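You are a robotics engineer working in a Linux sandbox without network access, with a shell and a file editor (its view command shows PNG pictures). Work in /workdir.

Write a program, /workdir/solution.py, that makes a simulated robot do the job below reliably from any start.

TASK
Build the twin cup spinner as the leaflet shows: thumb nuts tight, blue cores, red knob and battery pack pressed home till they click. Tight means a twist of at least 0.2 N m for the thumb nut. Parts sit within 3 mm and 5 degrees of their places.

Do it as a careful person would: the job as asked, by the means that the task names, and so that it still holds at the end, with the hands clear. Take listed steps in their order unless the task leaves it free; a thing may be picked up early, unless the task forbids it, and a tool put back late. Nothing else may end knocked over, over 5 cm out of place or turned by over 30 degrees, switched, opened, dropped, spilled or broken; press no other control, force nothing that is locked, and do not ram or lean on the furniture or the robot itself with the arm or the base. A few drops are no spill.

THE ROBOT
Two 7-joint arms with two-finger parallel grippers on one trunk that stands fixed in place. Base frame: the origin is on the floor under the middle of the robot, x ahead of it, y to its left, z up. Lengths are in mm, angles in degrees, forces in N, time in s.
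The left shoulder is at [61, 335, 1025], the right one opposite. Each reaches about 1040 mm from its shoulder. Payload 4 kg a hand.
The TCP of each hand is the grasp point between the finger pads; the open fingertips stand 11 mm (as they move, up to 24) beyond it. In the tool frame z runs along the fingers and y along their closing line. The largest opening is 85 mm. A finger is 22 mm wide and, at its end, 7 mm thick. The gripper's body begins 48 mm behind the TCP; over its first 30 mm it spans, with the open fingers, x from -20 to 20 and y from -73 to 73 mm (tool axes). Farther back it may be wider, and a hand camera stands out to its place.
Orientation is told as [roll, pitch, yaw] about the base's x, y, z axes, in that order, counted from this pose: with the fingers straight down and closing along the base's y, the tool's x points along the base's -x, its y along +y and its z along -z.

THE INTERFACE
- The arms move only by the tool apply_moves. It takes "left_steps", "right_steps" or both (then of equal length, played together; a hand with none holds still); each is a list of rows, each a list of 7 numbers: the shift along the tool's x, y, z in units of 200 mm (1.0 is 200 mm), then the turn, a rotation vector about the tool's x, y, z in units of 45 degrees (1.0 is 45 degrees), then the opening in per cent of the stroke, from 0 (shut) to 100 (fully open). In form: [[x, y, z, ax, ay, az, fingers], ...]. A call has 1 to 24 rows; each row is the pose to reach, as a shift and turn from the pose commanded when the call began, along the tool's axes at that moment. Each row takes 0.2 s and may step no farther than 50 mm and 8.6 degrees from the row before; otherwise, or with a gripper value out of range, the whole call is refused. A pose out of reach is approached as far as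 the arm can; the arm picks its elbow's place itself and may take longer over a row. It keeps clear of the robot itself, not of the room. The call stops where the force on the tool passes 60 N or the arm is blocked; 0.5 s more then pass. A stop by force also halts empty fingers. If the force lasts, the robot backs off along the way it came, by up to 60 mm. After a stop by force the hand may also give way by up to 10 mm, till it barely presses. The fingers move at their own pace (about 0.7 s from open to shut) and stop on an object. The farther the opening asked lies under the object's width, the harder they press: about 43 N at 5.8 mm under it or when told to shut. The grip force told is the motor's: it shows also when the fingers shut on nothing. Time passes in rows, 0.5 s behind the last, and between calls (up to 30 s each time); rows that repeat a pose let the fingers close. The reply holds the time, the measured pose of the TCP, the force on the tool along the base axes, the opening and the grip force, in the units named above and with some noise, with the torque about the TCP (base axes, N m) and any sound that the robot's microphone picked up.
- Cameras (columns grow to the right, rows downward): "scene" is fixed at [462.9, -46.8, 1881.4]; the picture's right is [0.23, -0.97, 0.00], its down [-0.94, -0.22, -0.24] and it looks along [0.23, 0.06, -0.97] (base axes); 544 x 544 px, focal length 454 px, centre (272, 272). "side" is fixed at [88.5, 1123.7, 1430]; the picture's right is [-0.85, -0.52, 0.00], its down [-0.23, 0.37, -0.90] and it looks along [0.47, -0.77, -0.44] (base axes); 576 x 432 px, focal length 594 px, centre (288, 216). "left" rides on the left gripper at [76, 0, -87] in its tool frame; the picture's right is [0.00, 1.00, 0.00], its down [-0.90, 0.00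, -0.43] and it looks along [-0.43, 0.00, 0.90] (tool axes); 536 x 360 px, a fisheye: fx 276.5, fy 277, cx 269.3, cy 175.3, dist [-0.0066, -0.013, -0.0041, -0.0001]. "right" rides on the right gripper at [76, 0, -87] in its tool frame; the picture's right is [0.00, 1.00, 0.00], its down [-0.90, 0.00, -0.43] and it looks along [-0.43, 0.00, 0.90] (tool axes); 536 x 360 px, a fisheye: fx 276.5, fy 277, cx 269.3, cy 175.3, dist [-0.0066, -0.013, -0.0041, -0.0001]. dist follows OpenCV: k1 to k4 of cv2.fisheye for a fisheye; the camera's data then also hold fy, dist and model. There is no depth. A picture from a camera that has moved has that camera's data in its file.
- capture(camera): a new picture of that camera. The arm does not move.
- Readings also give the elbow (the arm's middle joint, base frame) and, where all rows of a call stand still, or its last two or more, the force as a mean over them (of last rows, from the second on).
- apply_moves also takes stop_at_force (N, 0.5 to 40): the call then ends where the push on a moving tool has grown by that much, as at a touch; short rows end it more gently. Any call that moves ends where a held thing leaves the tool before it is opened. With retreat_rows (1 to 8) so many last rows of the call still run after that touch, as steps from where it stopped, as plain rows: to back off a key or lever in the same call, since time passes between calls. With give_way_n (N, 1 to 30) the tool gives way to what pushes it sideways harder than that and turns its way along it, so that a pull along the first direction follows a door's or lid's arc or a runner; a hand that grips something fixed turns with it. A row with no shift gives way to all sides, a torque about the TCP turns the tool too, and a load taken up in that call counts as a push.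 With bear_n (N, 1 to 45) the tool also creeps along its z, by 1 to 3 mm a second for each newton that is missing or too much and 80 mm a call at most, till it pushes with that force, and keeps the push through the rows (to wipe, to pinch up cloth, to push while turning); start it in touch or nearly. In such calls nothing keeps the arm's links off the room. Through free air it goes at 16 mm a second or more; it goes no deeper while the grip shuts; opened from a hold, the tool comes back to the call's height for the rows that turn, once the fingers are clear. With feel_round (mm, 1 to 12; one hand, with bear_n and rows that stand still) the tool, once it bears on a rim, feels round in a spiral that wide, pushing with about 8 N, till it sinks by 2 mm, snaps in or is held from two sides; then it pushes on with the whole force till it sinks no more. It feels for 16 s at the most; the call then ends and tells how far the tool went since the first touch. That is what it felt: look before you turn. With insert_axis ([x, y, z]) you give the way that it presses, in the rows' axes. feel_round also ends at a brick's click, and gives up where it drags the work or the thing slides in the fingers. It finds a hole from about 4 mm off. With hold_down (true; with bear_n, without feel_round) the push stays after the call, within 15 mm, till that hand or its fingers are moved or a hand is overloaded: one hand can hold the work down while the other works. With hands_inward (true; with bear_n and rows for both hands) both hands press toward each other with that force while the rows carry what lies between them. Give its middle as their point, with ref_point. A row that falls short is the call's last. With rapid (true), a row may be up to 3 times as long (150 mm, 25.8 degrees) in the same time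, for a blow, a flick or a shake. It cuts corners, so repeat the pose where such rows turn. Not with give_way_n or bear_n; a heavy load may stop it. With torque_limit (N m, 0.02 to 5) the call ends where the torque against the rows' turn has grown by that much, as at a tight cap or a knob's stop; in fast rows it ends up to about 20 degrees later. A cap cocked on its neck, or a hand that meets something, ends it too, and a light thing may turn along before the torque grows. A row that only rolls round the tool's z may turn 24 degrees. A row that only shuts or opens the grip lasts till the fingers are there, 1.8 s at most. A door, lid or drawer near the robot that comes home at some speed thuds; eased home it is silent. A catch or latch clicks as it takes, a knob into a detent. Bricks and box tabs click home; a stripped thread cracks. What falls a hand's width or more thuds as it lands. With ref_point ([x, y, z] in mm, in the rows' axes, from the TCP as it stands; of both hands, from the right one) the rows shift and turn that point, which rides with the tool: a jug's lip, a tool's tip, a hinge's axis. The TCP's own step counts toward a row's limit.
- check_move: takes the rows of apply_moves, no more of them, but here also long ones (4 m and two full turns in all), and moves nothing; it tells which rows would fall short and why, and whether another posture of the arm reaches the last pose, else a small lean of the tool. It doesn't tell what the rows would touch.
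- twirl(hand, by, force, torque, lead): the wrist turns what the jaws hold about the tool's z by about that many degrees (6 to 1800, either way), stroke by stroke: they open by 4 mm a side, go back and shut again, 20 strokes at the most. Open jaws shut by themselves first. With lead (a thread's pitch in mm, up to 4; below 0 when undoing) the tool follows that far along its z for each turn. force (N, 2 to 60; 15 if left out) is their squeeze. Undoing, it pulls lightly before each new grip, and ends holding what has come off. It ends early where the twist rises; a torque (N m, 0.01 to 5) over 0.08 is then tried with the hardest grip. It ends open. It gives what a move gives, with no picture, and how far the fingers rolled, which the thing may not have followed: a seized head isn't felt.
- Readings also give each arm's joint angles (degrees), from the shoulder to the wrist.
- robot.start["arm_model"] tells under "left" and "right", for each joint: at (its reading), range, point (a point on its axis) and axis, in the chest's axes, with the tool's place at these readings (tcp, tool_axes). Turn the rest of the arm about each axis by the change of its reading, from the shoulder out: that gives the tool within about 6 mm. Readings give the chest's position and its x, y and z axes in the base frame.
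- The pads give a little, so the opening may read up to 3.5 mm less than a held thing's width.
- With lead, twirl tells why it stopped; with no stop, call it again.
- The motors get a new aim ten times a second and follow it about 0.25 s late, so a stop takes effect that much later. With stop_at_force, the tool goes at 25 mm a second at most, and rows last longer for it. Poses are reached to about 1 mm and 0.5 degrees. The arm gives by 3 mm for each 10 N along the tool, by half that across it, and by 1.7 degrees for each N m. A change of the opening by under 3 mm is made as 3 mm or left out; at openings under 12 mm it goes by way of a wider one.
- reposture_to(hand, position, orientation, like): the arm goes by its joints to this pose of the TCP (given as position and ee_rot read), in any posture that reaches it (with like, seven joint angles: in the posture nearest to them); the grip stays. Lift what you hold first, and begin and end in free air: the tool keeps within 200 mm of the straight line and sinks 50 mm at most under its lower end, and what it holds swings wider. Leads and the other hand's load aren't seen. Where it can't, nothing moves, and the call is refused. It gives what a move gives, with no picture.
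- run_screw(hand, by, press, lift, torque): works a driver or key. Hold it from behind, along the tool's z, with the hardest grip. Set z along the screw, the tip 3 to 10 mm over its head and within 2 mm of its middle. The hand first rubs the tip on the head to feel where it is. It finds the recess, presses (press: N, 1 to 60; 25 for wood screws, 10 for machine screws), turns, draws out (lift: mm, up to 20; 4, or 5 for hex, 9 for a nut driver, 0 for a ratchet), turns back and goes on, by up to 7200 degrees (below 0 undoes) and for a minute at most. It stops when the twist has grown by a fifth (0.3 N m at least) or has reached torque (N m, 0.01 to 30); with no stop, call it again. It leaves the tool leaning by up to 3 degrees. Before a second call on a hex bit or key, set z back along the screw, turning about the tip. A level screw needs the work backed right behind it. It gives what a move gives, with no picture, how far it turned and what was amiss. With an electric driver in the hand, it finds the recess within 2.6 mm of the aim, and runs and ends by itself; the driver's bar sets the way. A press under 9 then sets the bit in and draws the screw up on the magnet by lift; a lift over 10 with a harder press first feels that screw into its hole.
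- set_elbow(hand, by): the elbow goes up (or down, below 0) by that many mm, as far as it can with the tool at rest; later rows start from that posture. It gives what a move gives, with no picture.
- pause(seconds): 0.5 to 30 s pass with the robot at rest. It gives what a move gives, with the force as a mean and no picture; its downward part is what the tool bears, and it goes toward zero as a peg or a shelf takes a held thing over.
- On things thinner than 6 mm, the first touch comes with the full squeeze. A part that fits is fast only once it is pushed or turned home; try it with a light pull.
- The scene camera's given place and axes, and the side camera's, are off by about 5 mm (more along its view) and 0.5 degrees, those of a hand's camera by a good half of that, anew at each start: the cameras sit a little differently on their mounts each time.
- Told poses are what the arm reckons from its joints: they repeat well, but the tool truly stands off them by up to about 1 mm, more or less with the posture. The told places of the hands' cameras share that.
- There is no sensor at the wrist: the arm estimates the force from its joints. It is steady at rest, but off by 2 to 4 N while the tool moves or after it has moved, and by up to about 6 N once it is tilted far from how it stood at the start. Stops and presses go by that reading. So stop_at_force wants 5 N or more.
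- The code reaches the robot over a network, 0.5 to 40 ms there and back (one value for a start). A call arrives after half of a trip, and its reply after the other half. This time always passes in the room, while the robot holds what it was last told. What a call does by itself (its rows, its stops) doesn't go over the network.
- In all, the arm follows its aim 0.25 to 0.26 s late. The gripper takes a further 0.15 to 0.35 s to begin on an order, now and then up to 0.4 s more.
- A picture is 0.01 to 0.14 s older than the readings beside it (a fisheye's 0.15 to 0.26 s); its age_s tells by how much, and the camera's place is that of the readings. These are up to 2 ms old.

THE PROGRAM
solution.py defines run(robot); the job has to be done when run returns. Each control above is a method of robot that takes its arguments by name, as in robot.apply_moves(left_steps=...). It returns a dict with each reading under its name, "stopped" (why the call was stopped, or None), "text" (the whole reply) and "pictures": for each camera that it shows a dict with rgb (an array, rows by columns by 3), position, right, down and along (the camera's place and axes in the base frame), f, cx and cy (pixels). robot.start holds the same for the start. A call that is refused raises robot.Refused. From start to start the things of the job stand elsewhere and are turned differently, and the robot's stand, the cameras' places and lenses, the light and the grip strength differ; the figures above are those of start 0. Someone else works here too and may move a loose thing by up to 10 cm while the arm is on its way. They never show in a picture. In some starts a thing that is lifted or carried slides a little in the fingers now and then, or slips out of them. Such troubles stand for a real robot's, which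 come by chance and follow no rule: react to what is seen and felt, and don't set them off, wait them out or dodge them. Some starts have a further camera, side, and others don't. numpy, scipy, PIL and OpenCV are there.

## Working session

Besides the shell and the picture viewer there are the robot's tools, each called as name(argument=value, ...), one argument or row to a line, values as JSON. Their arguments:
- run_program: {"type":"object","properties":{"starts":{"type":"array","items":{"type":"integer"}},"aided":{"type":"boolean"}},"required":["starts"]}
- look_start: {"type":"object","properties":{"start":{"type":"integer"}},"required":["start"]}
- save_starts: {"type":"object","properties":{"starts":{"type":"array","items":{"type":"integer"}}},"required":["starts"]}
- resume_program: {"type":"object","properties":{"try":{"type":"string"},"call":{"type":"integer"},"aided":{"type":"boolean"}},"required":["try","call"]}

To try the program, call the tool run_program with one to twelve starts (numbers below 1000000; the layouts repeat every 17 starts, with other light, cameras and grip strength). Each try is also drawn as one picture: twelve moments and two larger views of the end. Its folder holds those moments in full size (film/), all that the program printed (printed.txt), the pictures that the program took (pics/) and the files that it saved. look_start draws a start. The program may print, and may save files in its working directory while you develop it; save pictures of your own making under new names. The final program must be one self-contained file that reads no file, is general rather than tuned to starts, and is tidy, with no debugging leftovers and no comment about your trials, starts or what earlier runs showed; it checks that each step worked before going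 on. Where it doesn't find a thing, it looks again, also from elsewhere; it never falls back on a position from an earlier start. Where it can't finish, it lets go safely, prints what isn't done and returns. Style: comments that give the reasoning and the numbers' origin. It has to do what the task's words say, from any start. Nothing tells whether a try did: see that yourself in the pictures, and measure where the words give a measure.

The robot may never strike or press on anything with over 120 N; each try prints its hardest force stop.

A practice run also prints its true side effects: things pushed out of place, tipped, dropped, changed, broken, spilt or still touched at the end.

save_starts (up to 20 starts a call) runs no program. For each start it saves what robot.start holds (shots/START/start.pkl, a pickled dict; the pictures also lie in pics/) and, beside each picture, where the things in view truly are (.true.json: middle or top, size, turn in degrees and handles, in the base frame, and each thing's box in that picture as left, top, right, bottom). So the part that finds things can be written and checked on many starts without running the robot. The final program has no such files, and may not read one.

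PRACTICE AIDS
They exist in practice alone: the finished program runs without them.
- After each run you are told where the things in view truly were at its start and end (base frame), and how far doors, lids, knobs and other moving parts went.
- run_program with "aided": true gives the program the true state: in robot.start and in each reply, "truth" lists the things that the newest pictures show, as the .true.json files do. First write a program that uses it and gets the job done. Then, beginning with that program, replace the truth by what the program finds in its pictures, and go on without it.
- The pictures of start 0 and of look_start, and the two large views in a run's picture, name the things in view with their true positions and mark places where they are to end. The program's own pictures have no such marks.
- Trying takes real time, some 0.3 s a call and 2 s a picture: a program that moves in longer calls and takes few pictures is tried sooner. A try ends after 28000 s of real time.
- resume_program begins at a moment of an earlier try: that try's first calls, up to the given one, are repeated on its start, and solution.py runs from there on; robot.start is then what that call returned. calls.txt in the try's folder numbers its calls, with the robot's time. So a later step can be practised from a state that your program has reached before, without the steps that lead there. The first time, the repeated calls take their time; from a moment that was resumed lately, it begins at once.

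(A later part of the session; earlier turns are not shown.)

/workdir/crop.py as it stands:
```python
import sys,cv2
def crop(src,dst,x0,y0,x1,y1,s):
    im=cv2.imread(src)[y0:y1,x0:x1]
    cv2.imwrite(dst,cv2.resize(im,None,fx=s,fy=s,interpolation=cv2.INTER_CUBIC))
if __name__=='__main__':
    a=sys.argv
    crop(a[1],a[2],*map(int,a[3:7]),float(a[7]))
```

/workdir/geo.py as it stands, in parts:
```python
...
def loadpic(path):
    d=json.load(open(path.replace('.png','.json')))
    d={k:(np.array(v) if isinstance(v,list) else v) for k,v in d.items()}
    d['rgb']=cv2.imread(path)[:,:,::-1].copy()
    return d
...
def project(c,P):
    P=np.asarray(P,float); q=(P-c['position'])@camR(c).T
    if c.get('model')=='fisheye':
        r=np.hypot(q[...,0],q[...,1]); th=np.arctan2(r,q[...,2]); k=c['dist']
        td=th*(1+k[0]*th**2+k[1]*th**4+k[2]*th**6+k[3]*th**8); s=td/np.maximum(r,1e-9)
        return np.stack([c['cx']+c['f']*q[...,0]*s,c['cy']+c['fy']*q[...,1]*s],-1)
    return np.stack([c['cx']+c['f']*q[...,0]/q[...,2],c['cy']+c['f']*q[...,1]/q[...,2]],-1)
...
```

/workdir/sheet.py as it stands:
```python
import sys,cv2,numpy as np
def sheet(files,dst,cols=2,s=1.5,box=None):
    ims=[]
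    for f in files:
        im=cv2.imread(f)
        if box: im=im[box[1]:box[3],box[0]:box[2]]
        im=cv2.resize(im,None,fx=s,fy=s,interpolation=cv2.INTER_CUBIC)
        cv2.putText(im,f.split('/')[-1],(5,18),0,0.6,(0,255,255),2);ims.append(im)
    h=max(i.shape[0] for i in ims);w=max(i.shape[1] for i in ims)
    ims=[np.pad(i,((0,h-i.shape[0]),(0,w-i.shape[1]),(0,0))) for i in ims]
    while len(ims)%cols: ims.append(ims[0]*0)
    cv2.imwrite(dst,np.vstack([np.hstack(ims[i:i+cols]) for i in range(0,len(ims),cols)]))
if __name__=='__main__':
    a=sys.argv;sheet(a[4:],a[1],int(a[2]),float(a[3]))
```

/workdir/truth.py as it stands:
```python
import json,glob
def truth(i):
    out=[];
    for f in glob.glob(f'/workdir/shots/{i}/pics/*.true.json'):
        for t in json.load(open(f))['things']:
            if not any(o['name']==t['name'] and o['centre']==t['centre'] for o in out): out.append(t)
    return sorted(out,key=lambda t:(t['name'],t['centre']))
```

View /workdir/v/a.png

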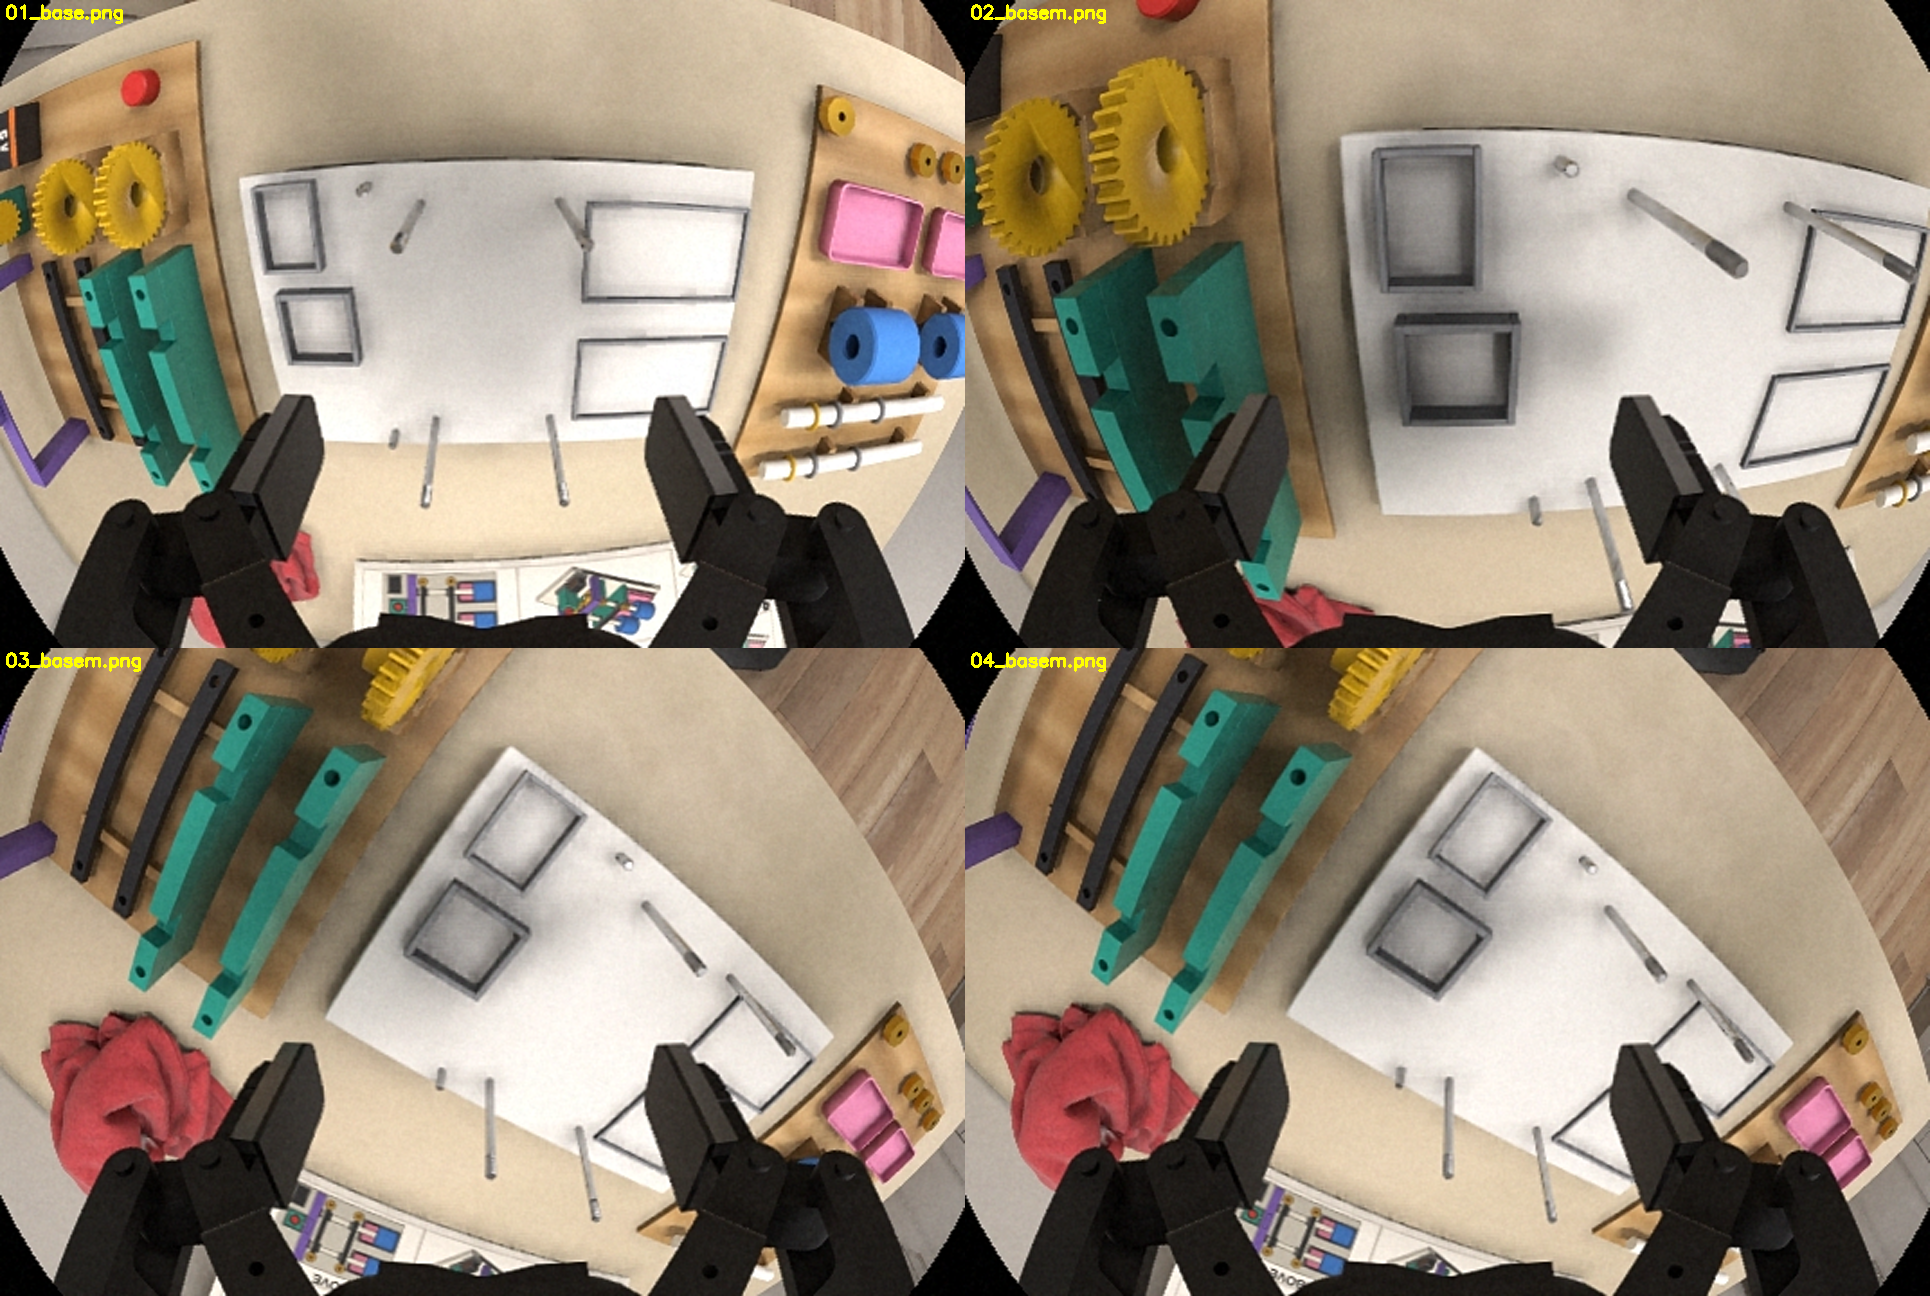

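View /workdir/v/b.png

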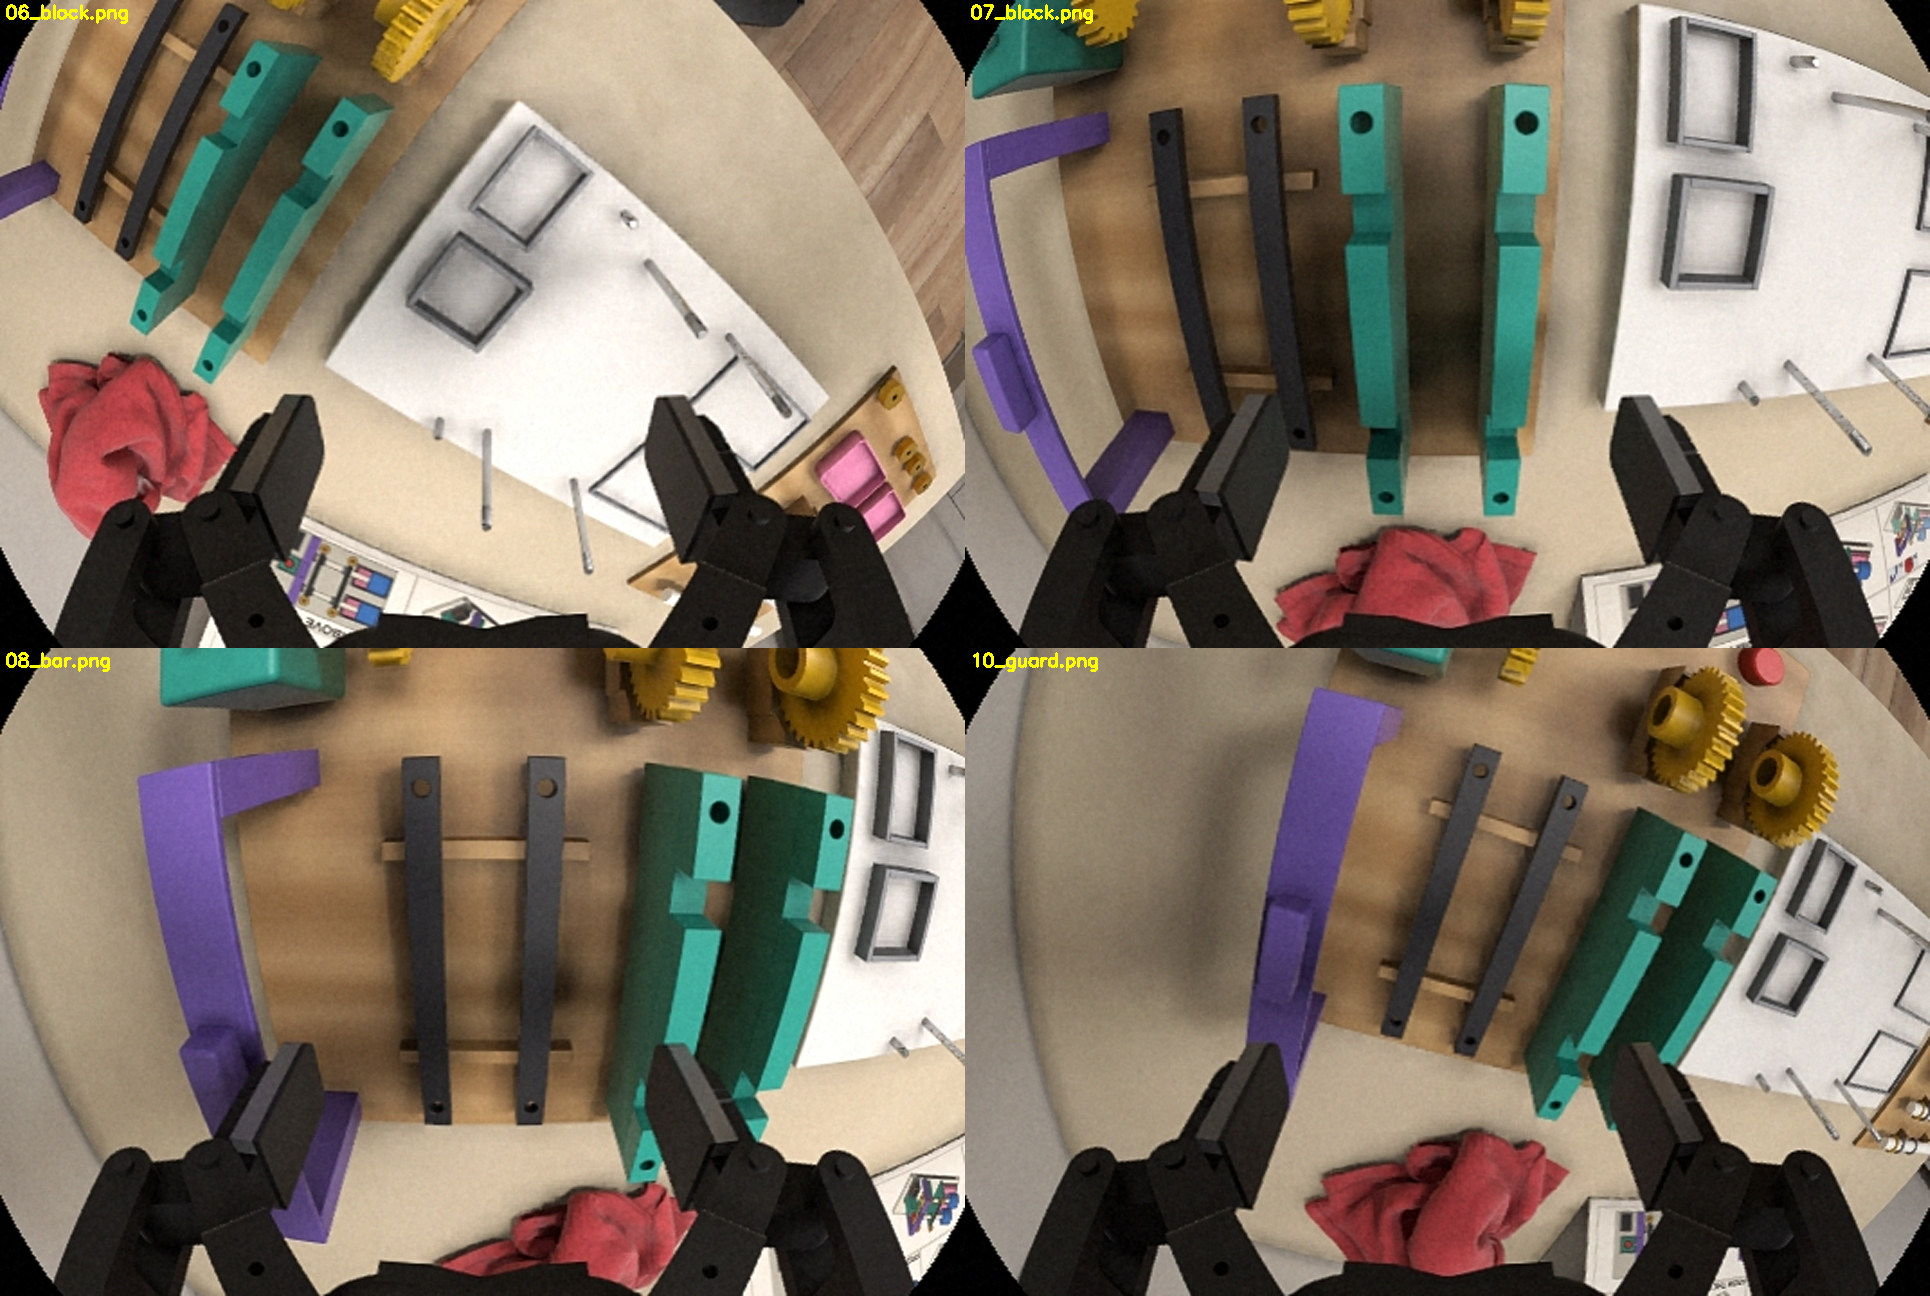

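```bash
cd /workdir; python3 sheet.py v/a.png 2 1.8 ex/12* ex/13* ex/14* ex/16* ex/17* ex/19*;python3 sheet.py v/b.png 2 1.8 ex/22* ex/23* ex/24* ex/25* ex/27* ex/30*; sed -n 37,50p runs/005_start0/printed.txt | cut -c1-200
```

```text
knob 0 [ 567.  -199.8  808. ] [-19.7, 68.6, -74.4, 86.8, 67.1, 76.9, 118.5] ["right joints allow a turn about the tool's z of: [360.0, -60.0]"]
knob 0 [ 532.4 -199.8  804.1] [-14.4, 59.4, -60.3, 132.4, 124.1, 69.0, 50.7] ["right joints allow a turn about the tool's z of: [260.0, -200.0]"]
stopped stopped in row 4 (right hand): the arm was blocked (upper arm on something outside); the commanded pose is now the measured one
bat 0 [ 515.4 -349.1  867.7] [-50.9, 47.6, -69.7, 138.8, 125.1, 48.6, 70.0] ["right joints allow a turn about the tool's z of: [280.0, -160.0]"]
short [ 669.3   40.  1050. ] [ 655.1   57.4 1050.4]
base 0 [669.5  40.4 924.4] [19.3, 61.0, -25.7, 31.6, 22.2, 90.0, 147.5] ["left joints allow a turn about the tool's z of: [30.0, -340.0]"]
basep 0 [701.8 130.  856.7] [9.7, 62.5, -25.5, 41.4, 22.8, 79.4, 153.5] ["left joints allow a turn about the tool's z of: [30.0, -350.0]"]
base 0 [577.   40.9 888.3] [54.2, 34.6, 17.6, 108.3, 65.3, 17.2, 77.8] ["left joints allow a turn about the tool's z of: [100.0, -360.0]"]
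pan 0 [644.8 313.6 822.9] [-17.6, 56.0, -40.3, 72.0, 36.4, 64.5, 154.8] ["left joints allow a turn about the tool's z of: [30.0, -360.0]"]
nut 0 [591.5 369.9 796. ] [-26.1, 52.8, -39.4, 86.0, 38.0, 55.0, 155.8] ["left joints allow a turn about the tool's z of: [30.0, -360.0]"]
nut 0 [553.8 370.  801.3] [13.0, 41.7, 28.8, 135.7, 31.9, -40.7, 149.4] ["left joints allow a turn about the tool's z of: [100.0, -360.0]"]
core 0 [724.4 317.3 858. ] [-12.8, 65.6, -48.0, 44.1, 43.1, 82.7, 161.2] ["left joints allow a turn about the tool's z of: [20.0, -360.0]"]
core -90 [721.4 276.8 843.8] [16.8, 73.5, -18.4, 30.2, 53.5, 96.4, 62.3] ["left joints allow a turn about the tool's z of: [110.0, -240.0]"]
short [721.         375.72700148 930.        ] [718.9 277.2 928.4]
```

View /workdir/v/a.png

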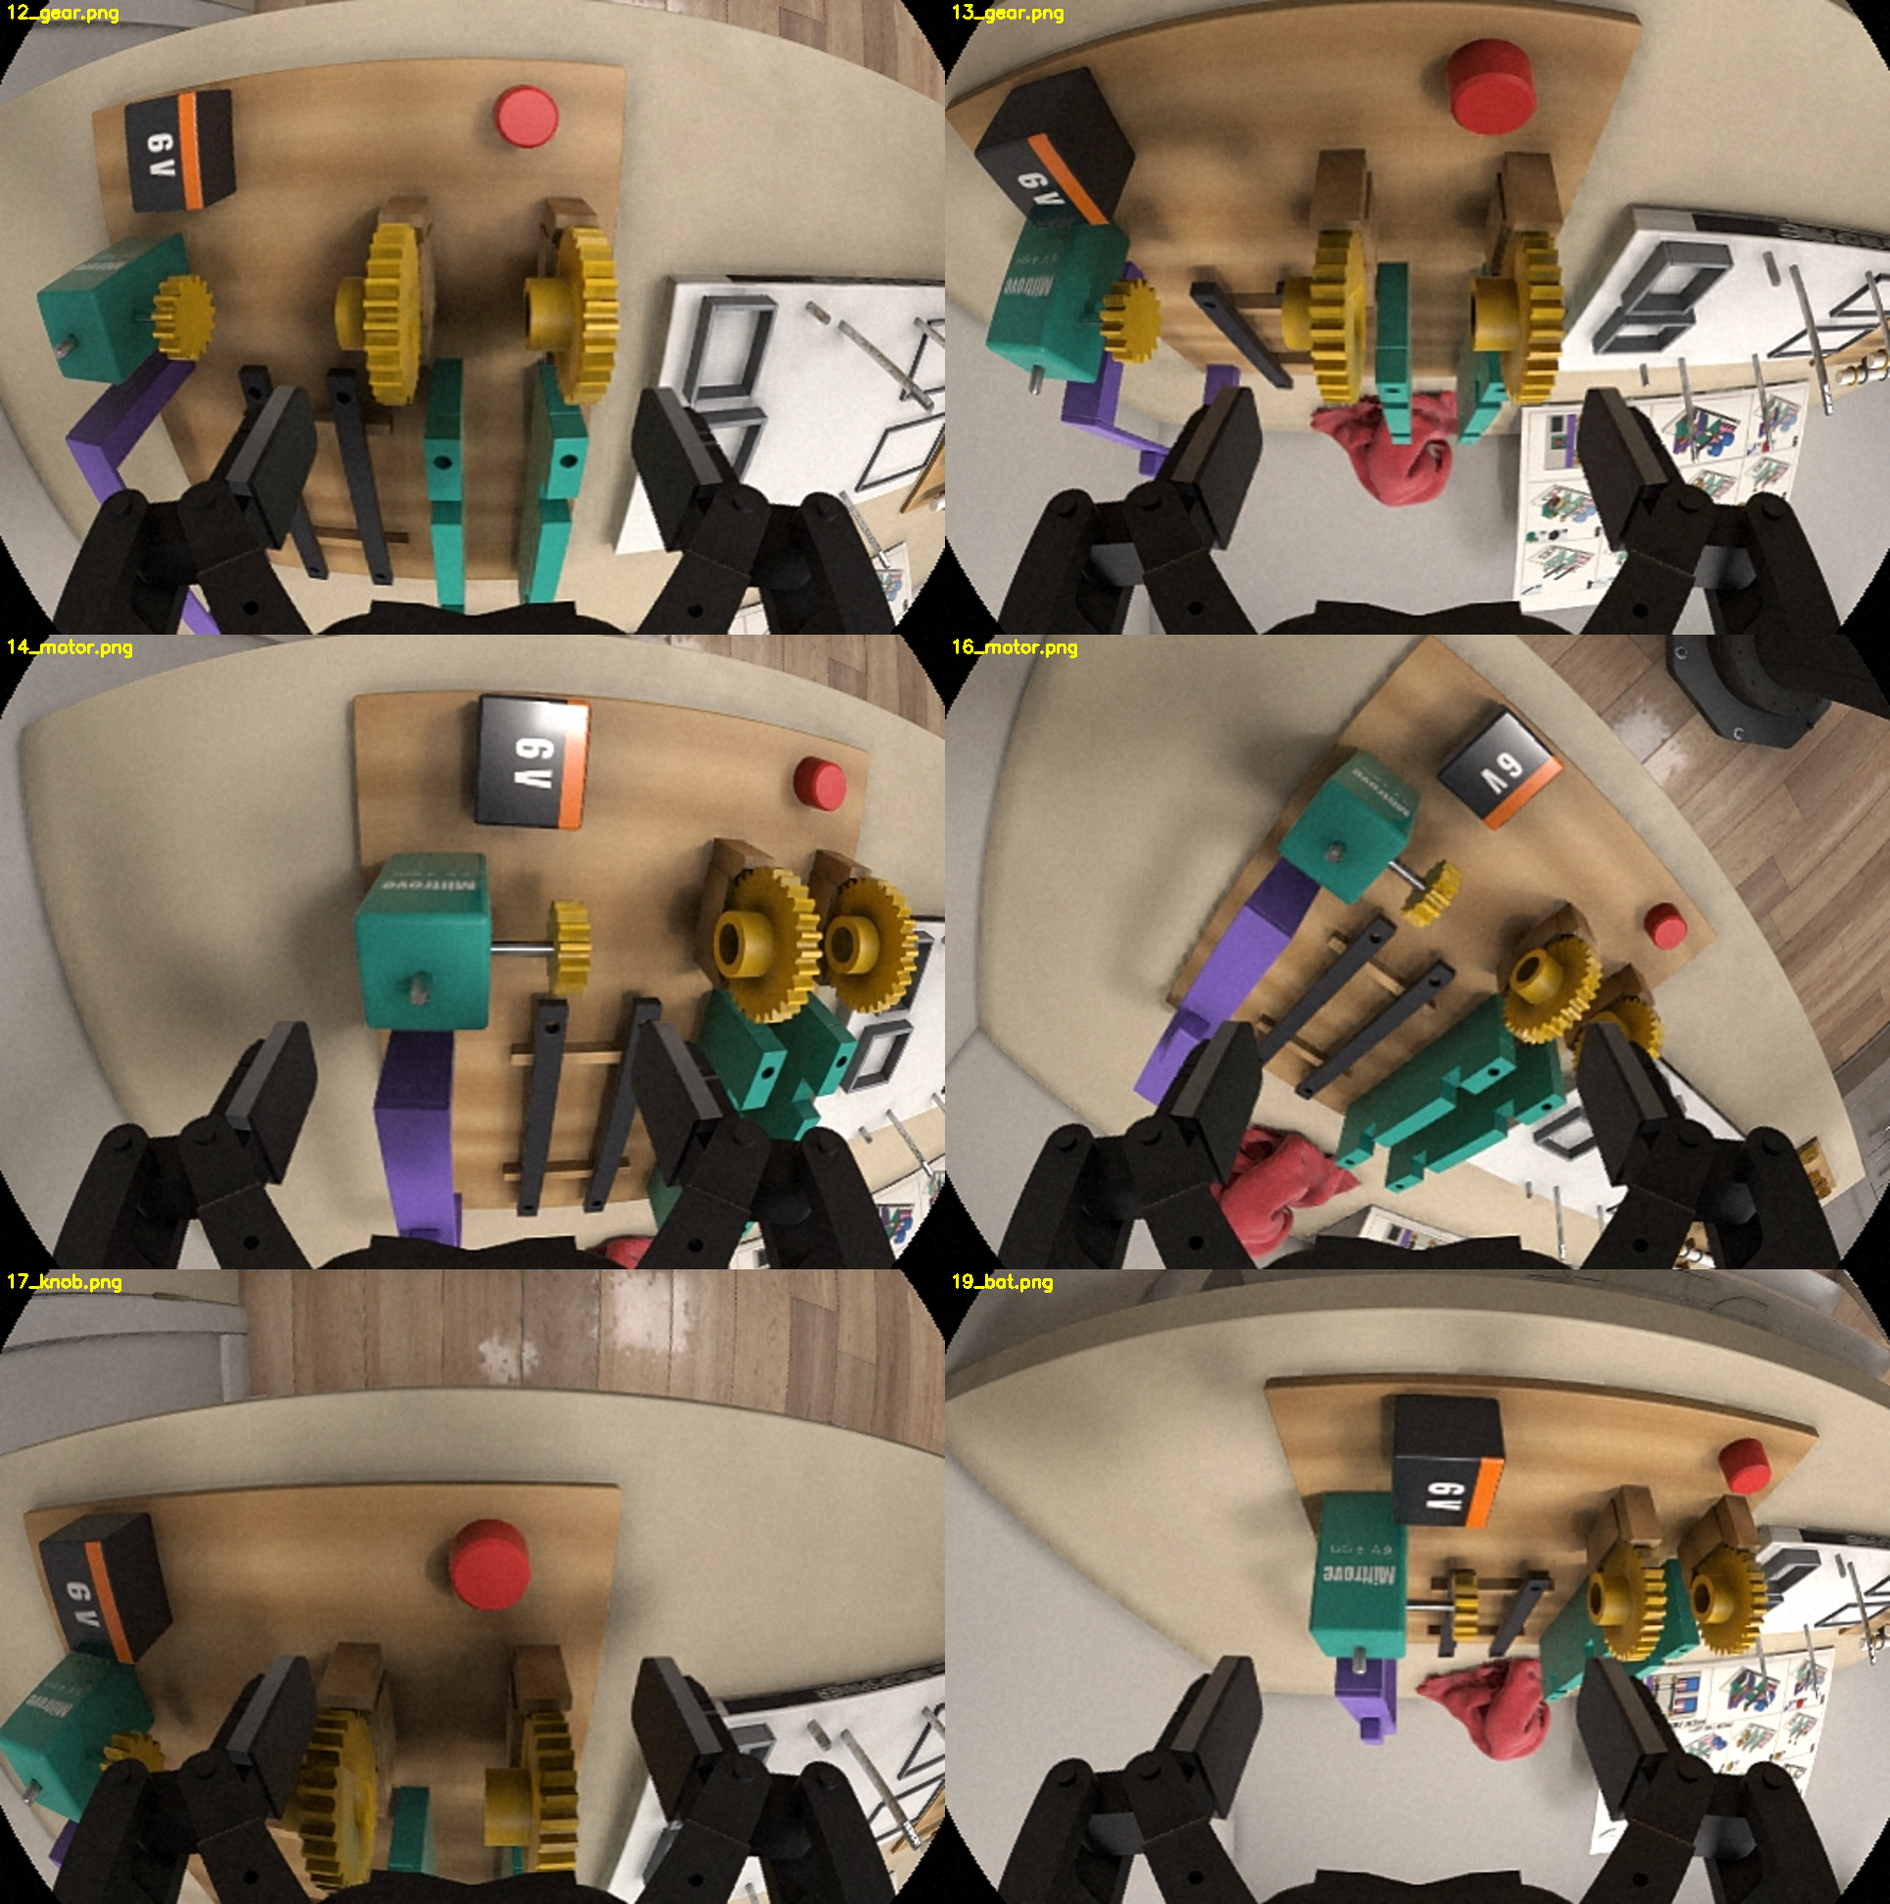

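View /workdir/v/b.png

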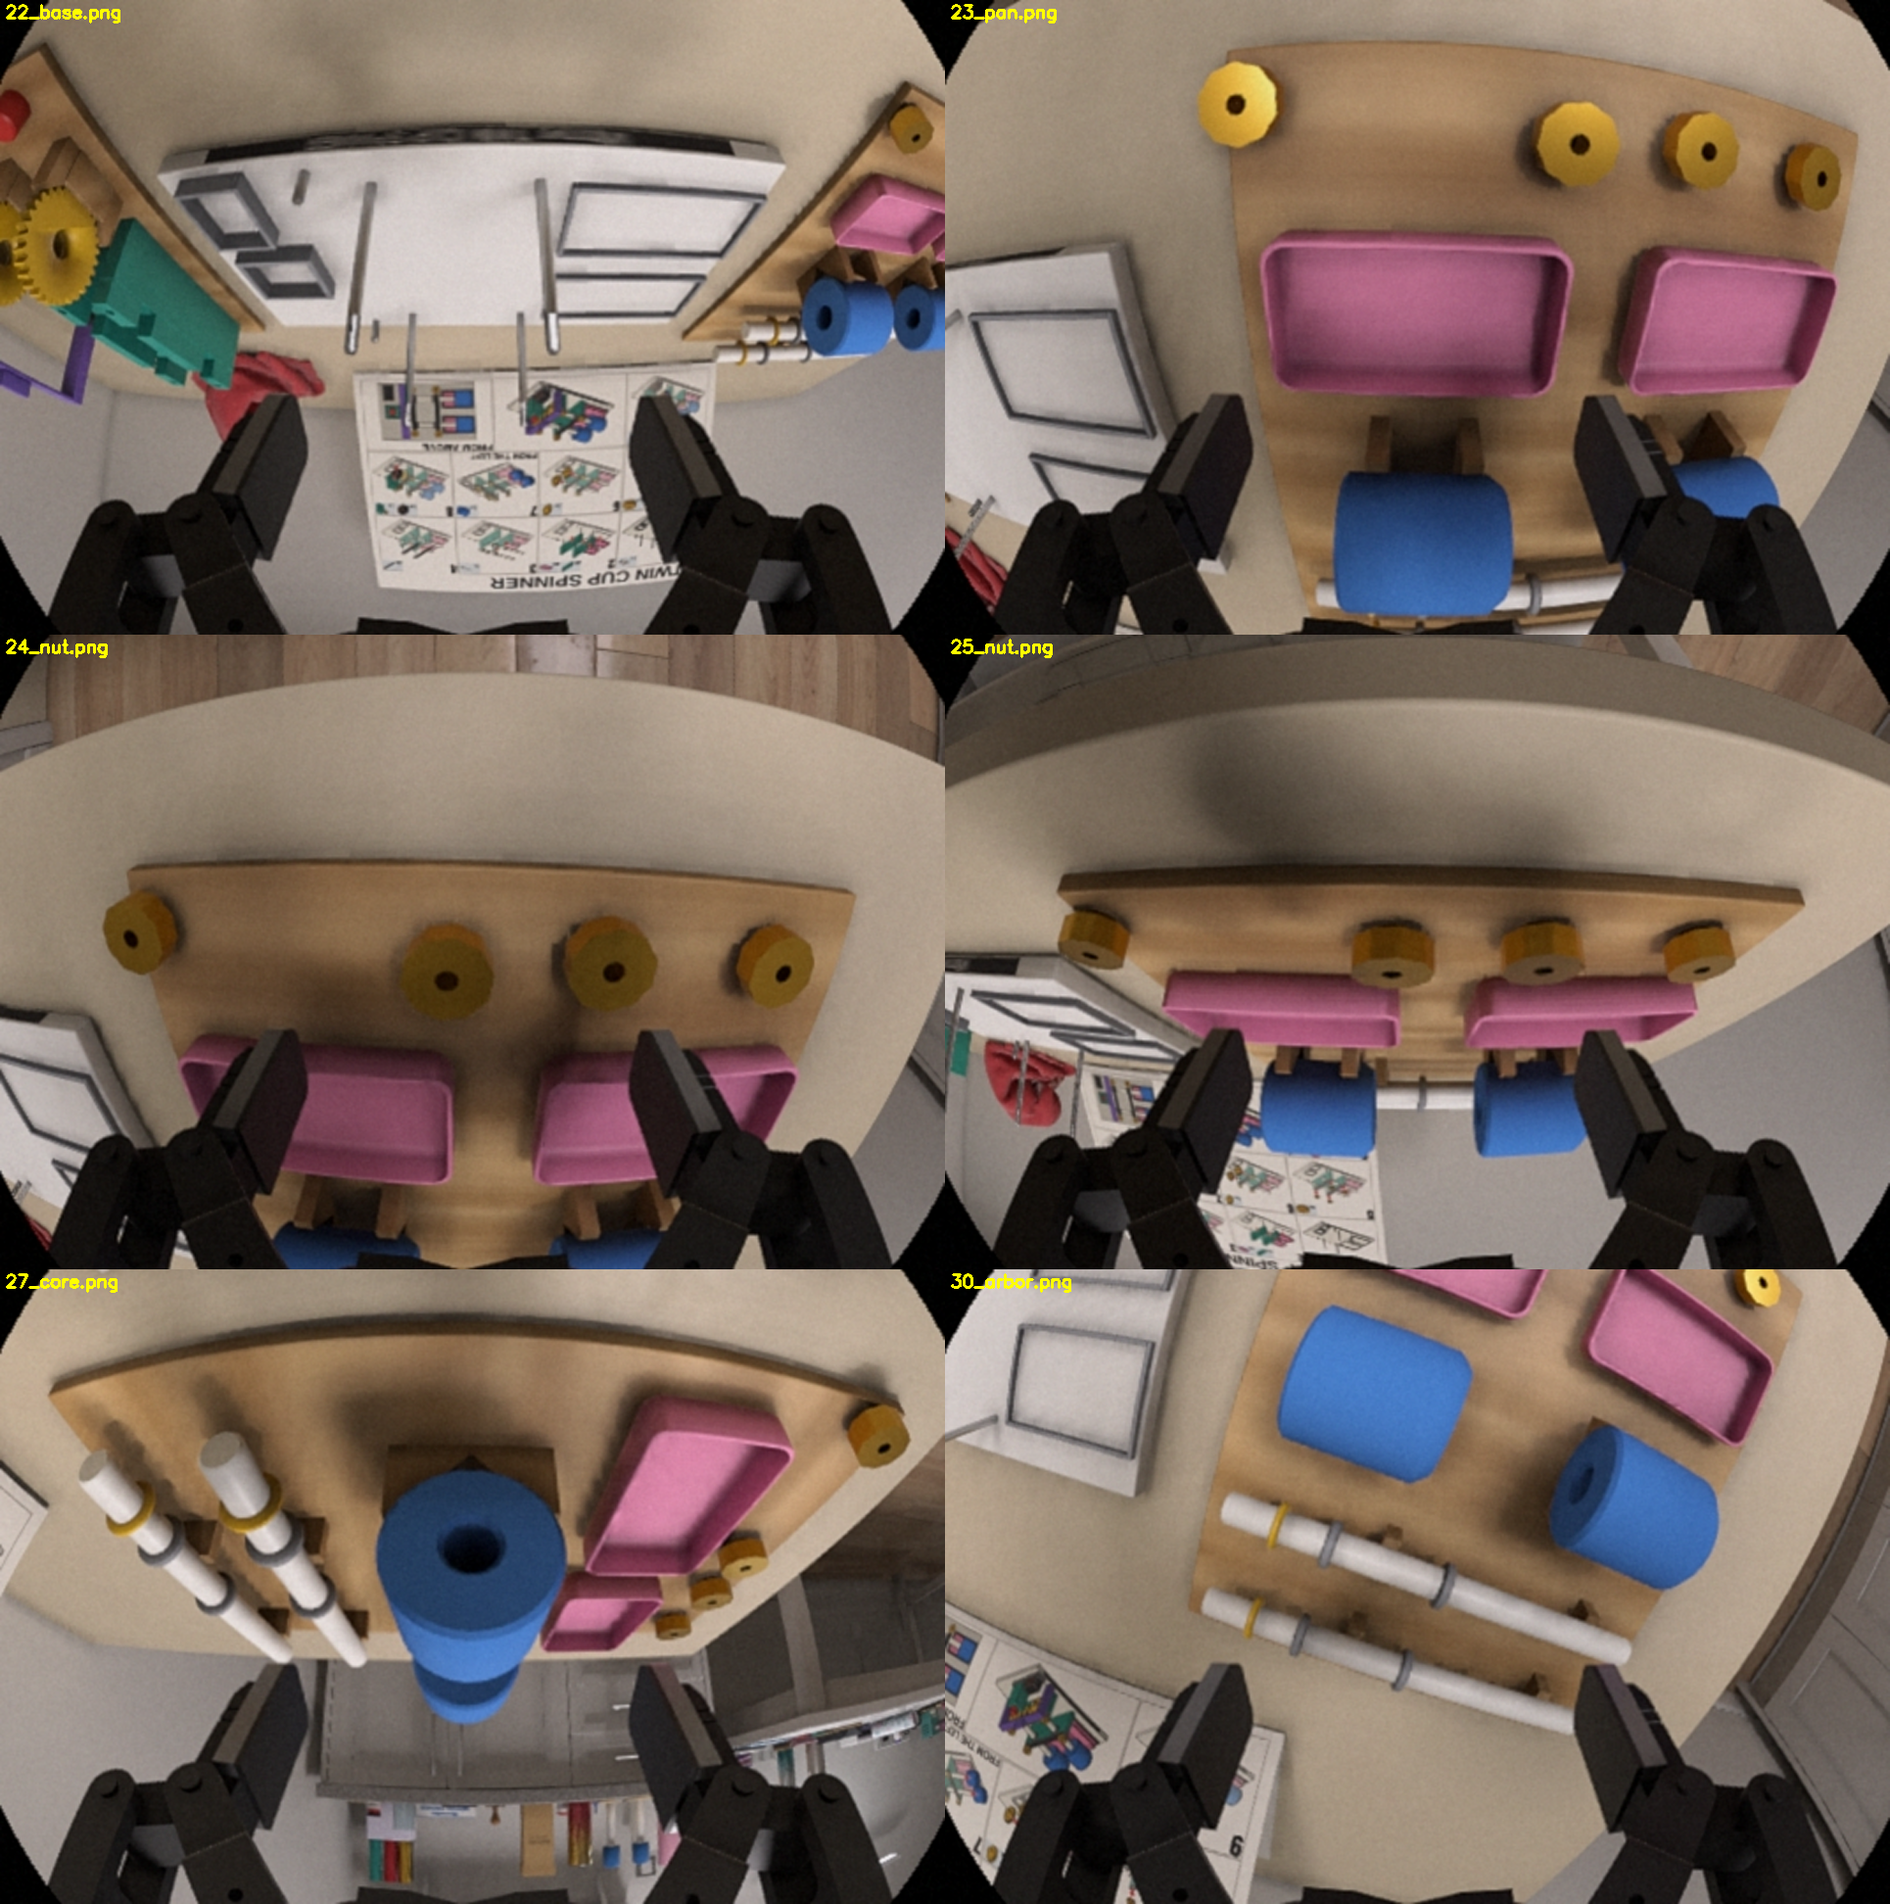

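```bash
cd /workdir
python3 - <<'E'
from geo import *
def top(c,z=748,x0=430,x1=1030,y0=-700,y1=750,s=0.66):
    X,Y=np.meshgrid(np.arange(x1,x0,-1/s),np.arange(y1,y0,-1/s),indexing='ij')
    uv=project(c,np.stack([X,Y,X*0+z],-1)).astype(np.float32)
    im=cv2.remap(c['rgb'][:,:,::-1].copy(),uv[...,0],uv[...,1],cv2.INTER_CUBIC)
    for x in range(500,1001,100):
        for y in range(-700,701,100): cv2.circle(im,(int((y1-y)*s),int((x1-x)*s)),2 if y else 4,(0,0,255),-1)
    return im
ims=[]
for i in range(17):
    im=top(loadpic(f'shots/{i}/pics/000_scene.png'));cv2.putText(im,str(i),(5,25),0,1,(0,255,255),2);ims.append(im)
ims.append(ims[0]*0)
cv2.imwrite('v/a.png',np.vstack([np.hstack(ims[i:i+2]) for i in range(0,8,2)]))
cv2.imwrite('v/b.png',np.vstack([np.hstack(ims[i:i+2]) for i in range(8,18,2)]))
E
```

```text
(no output)
```

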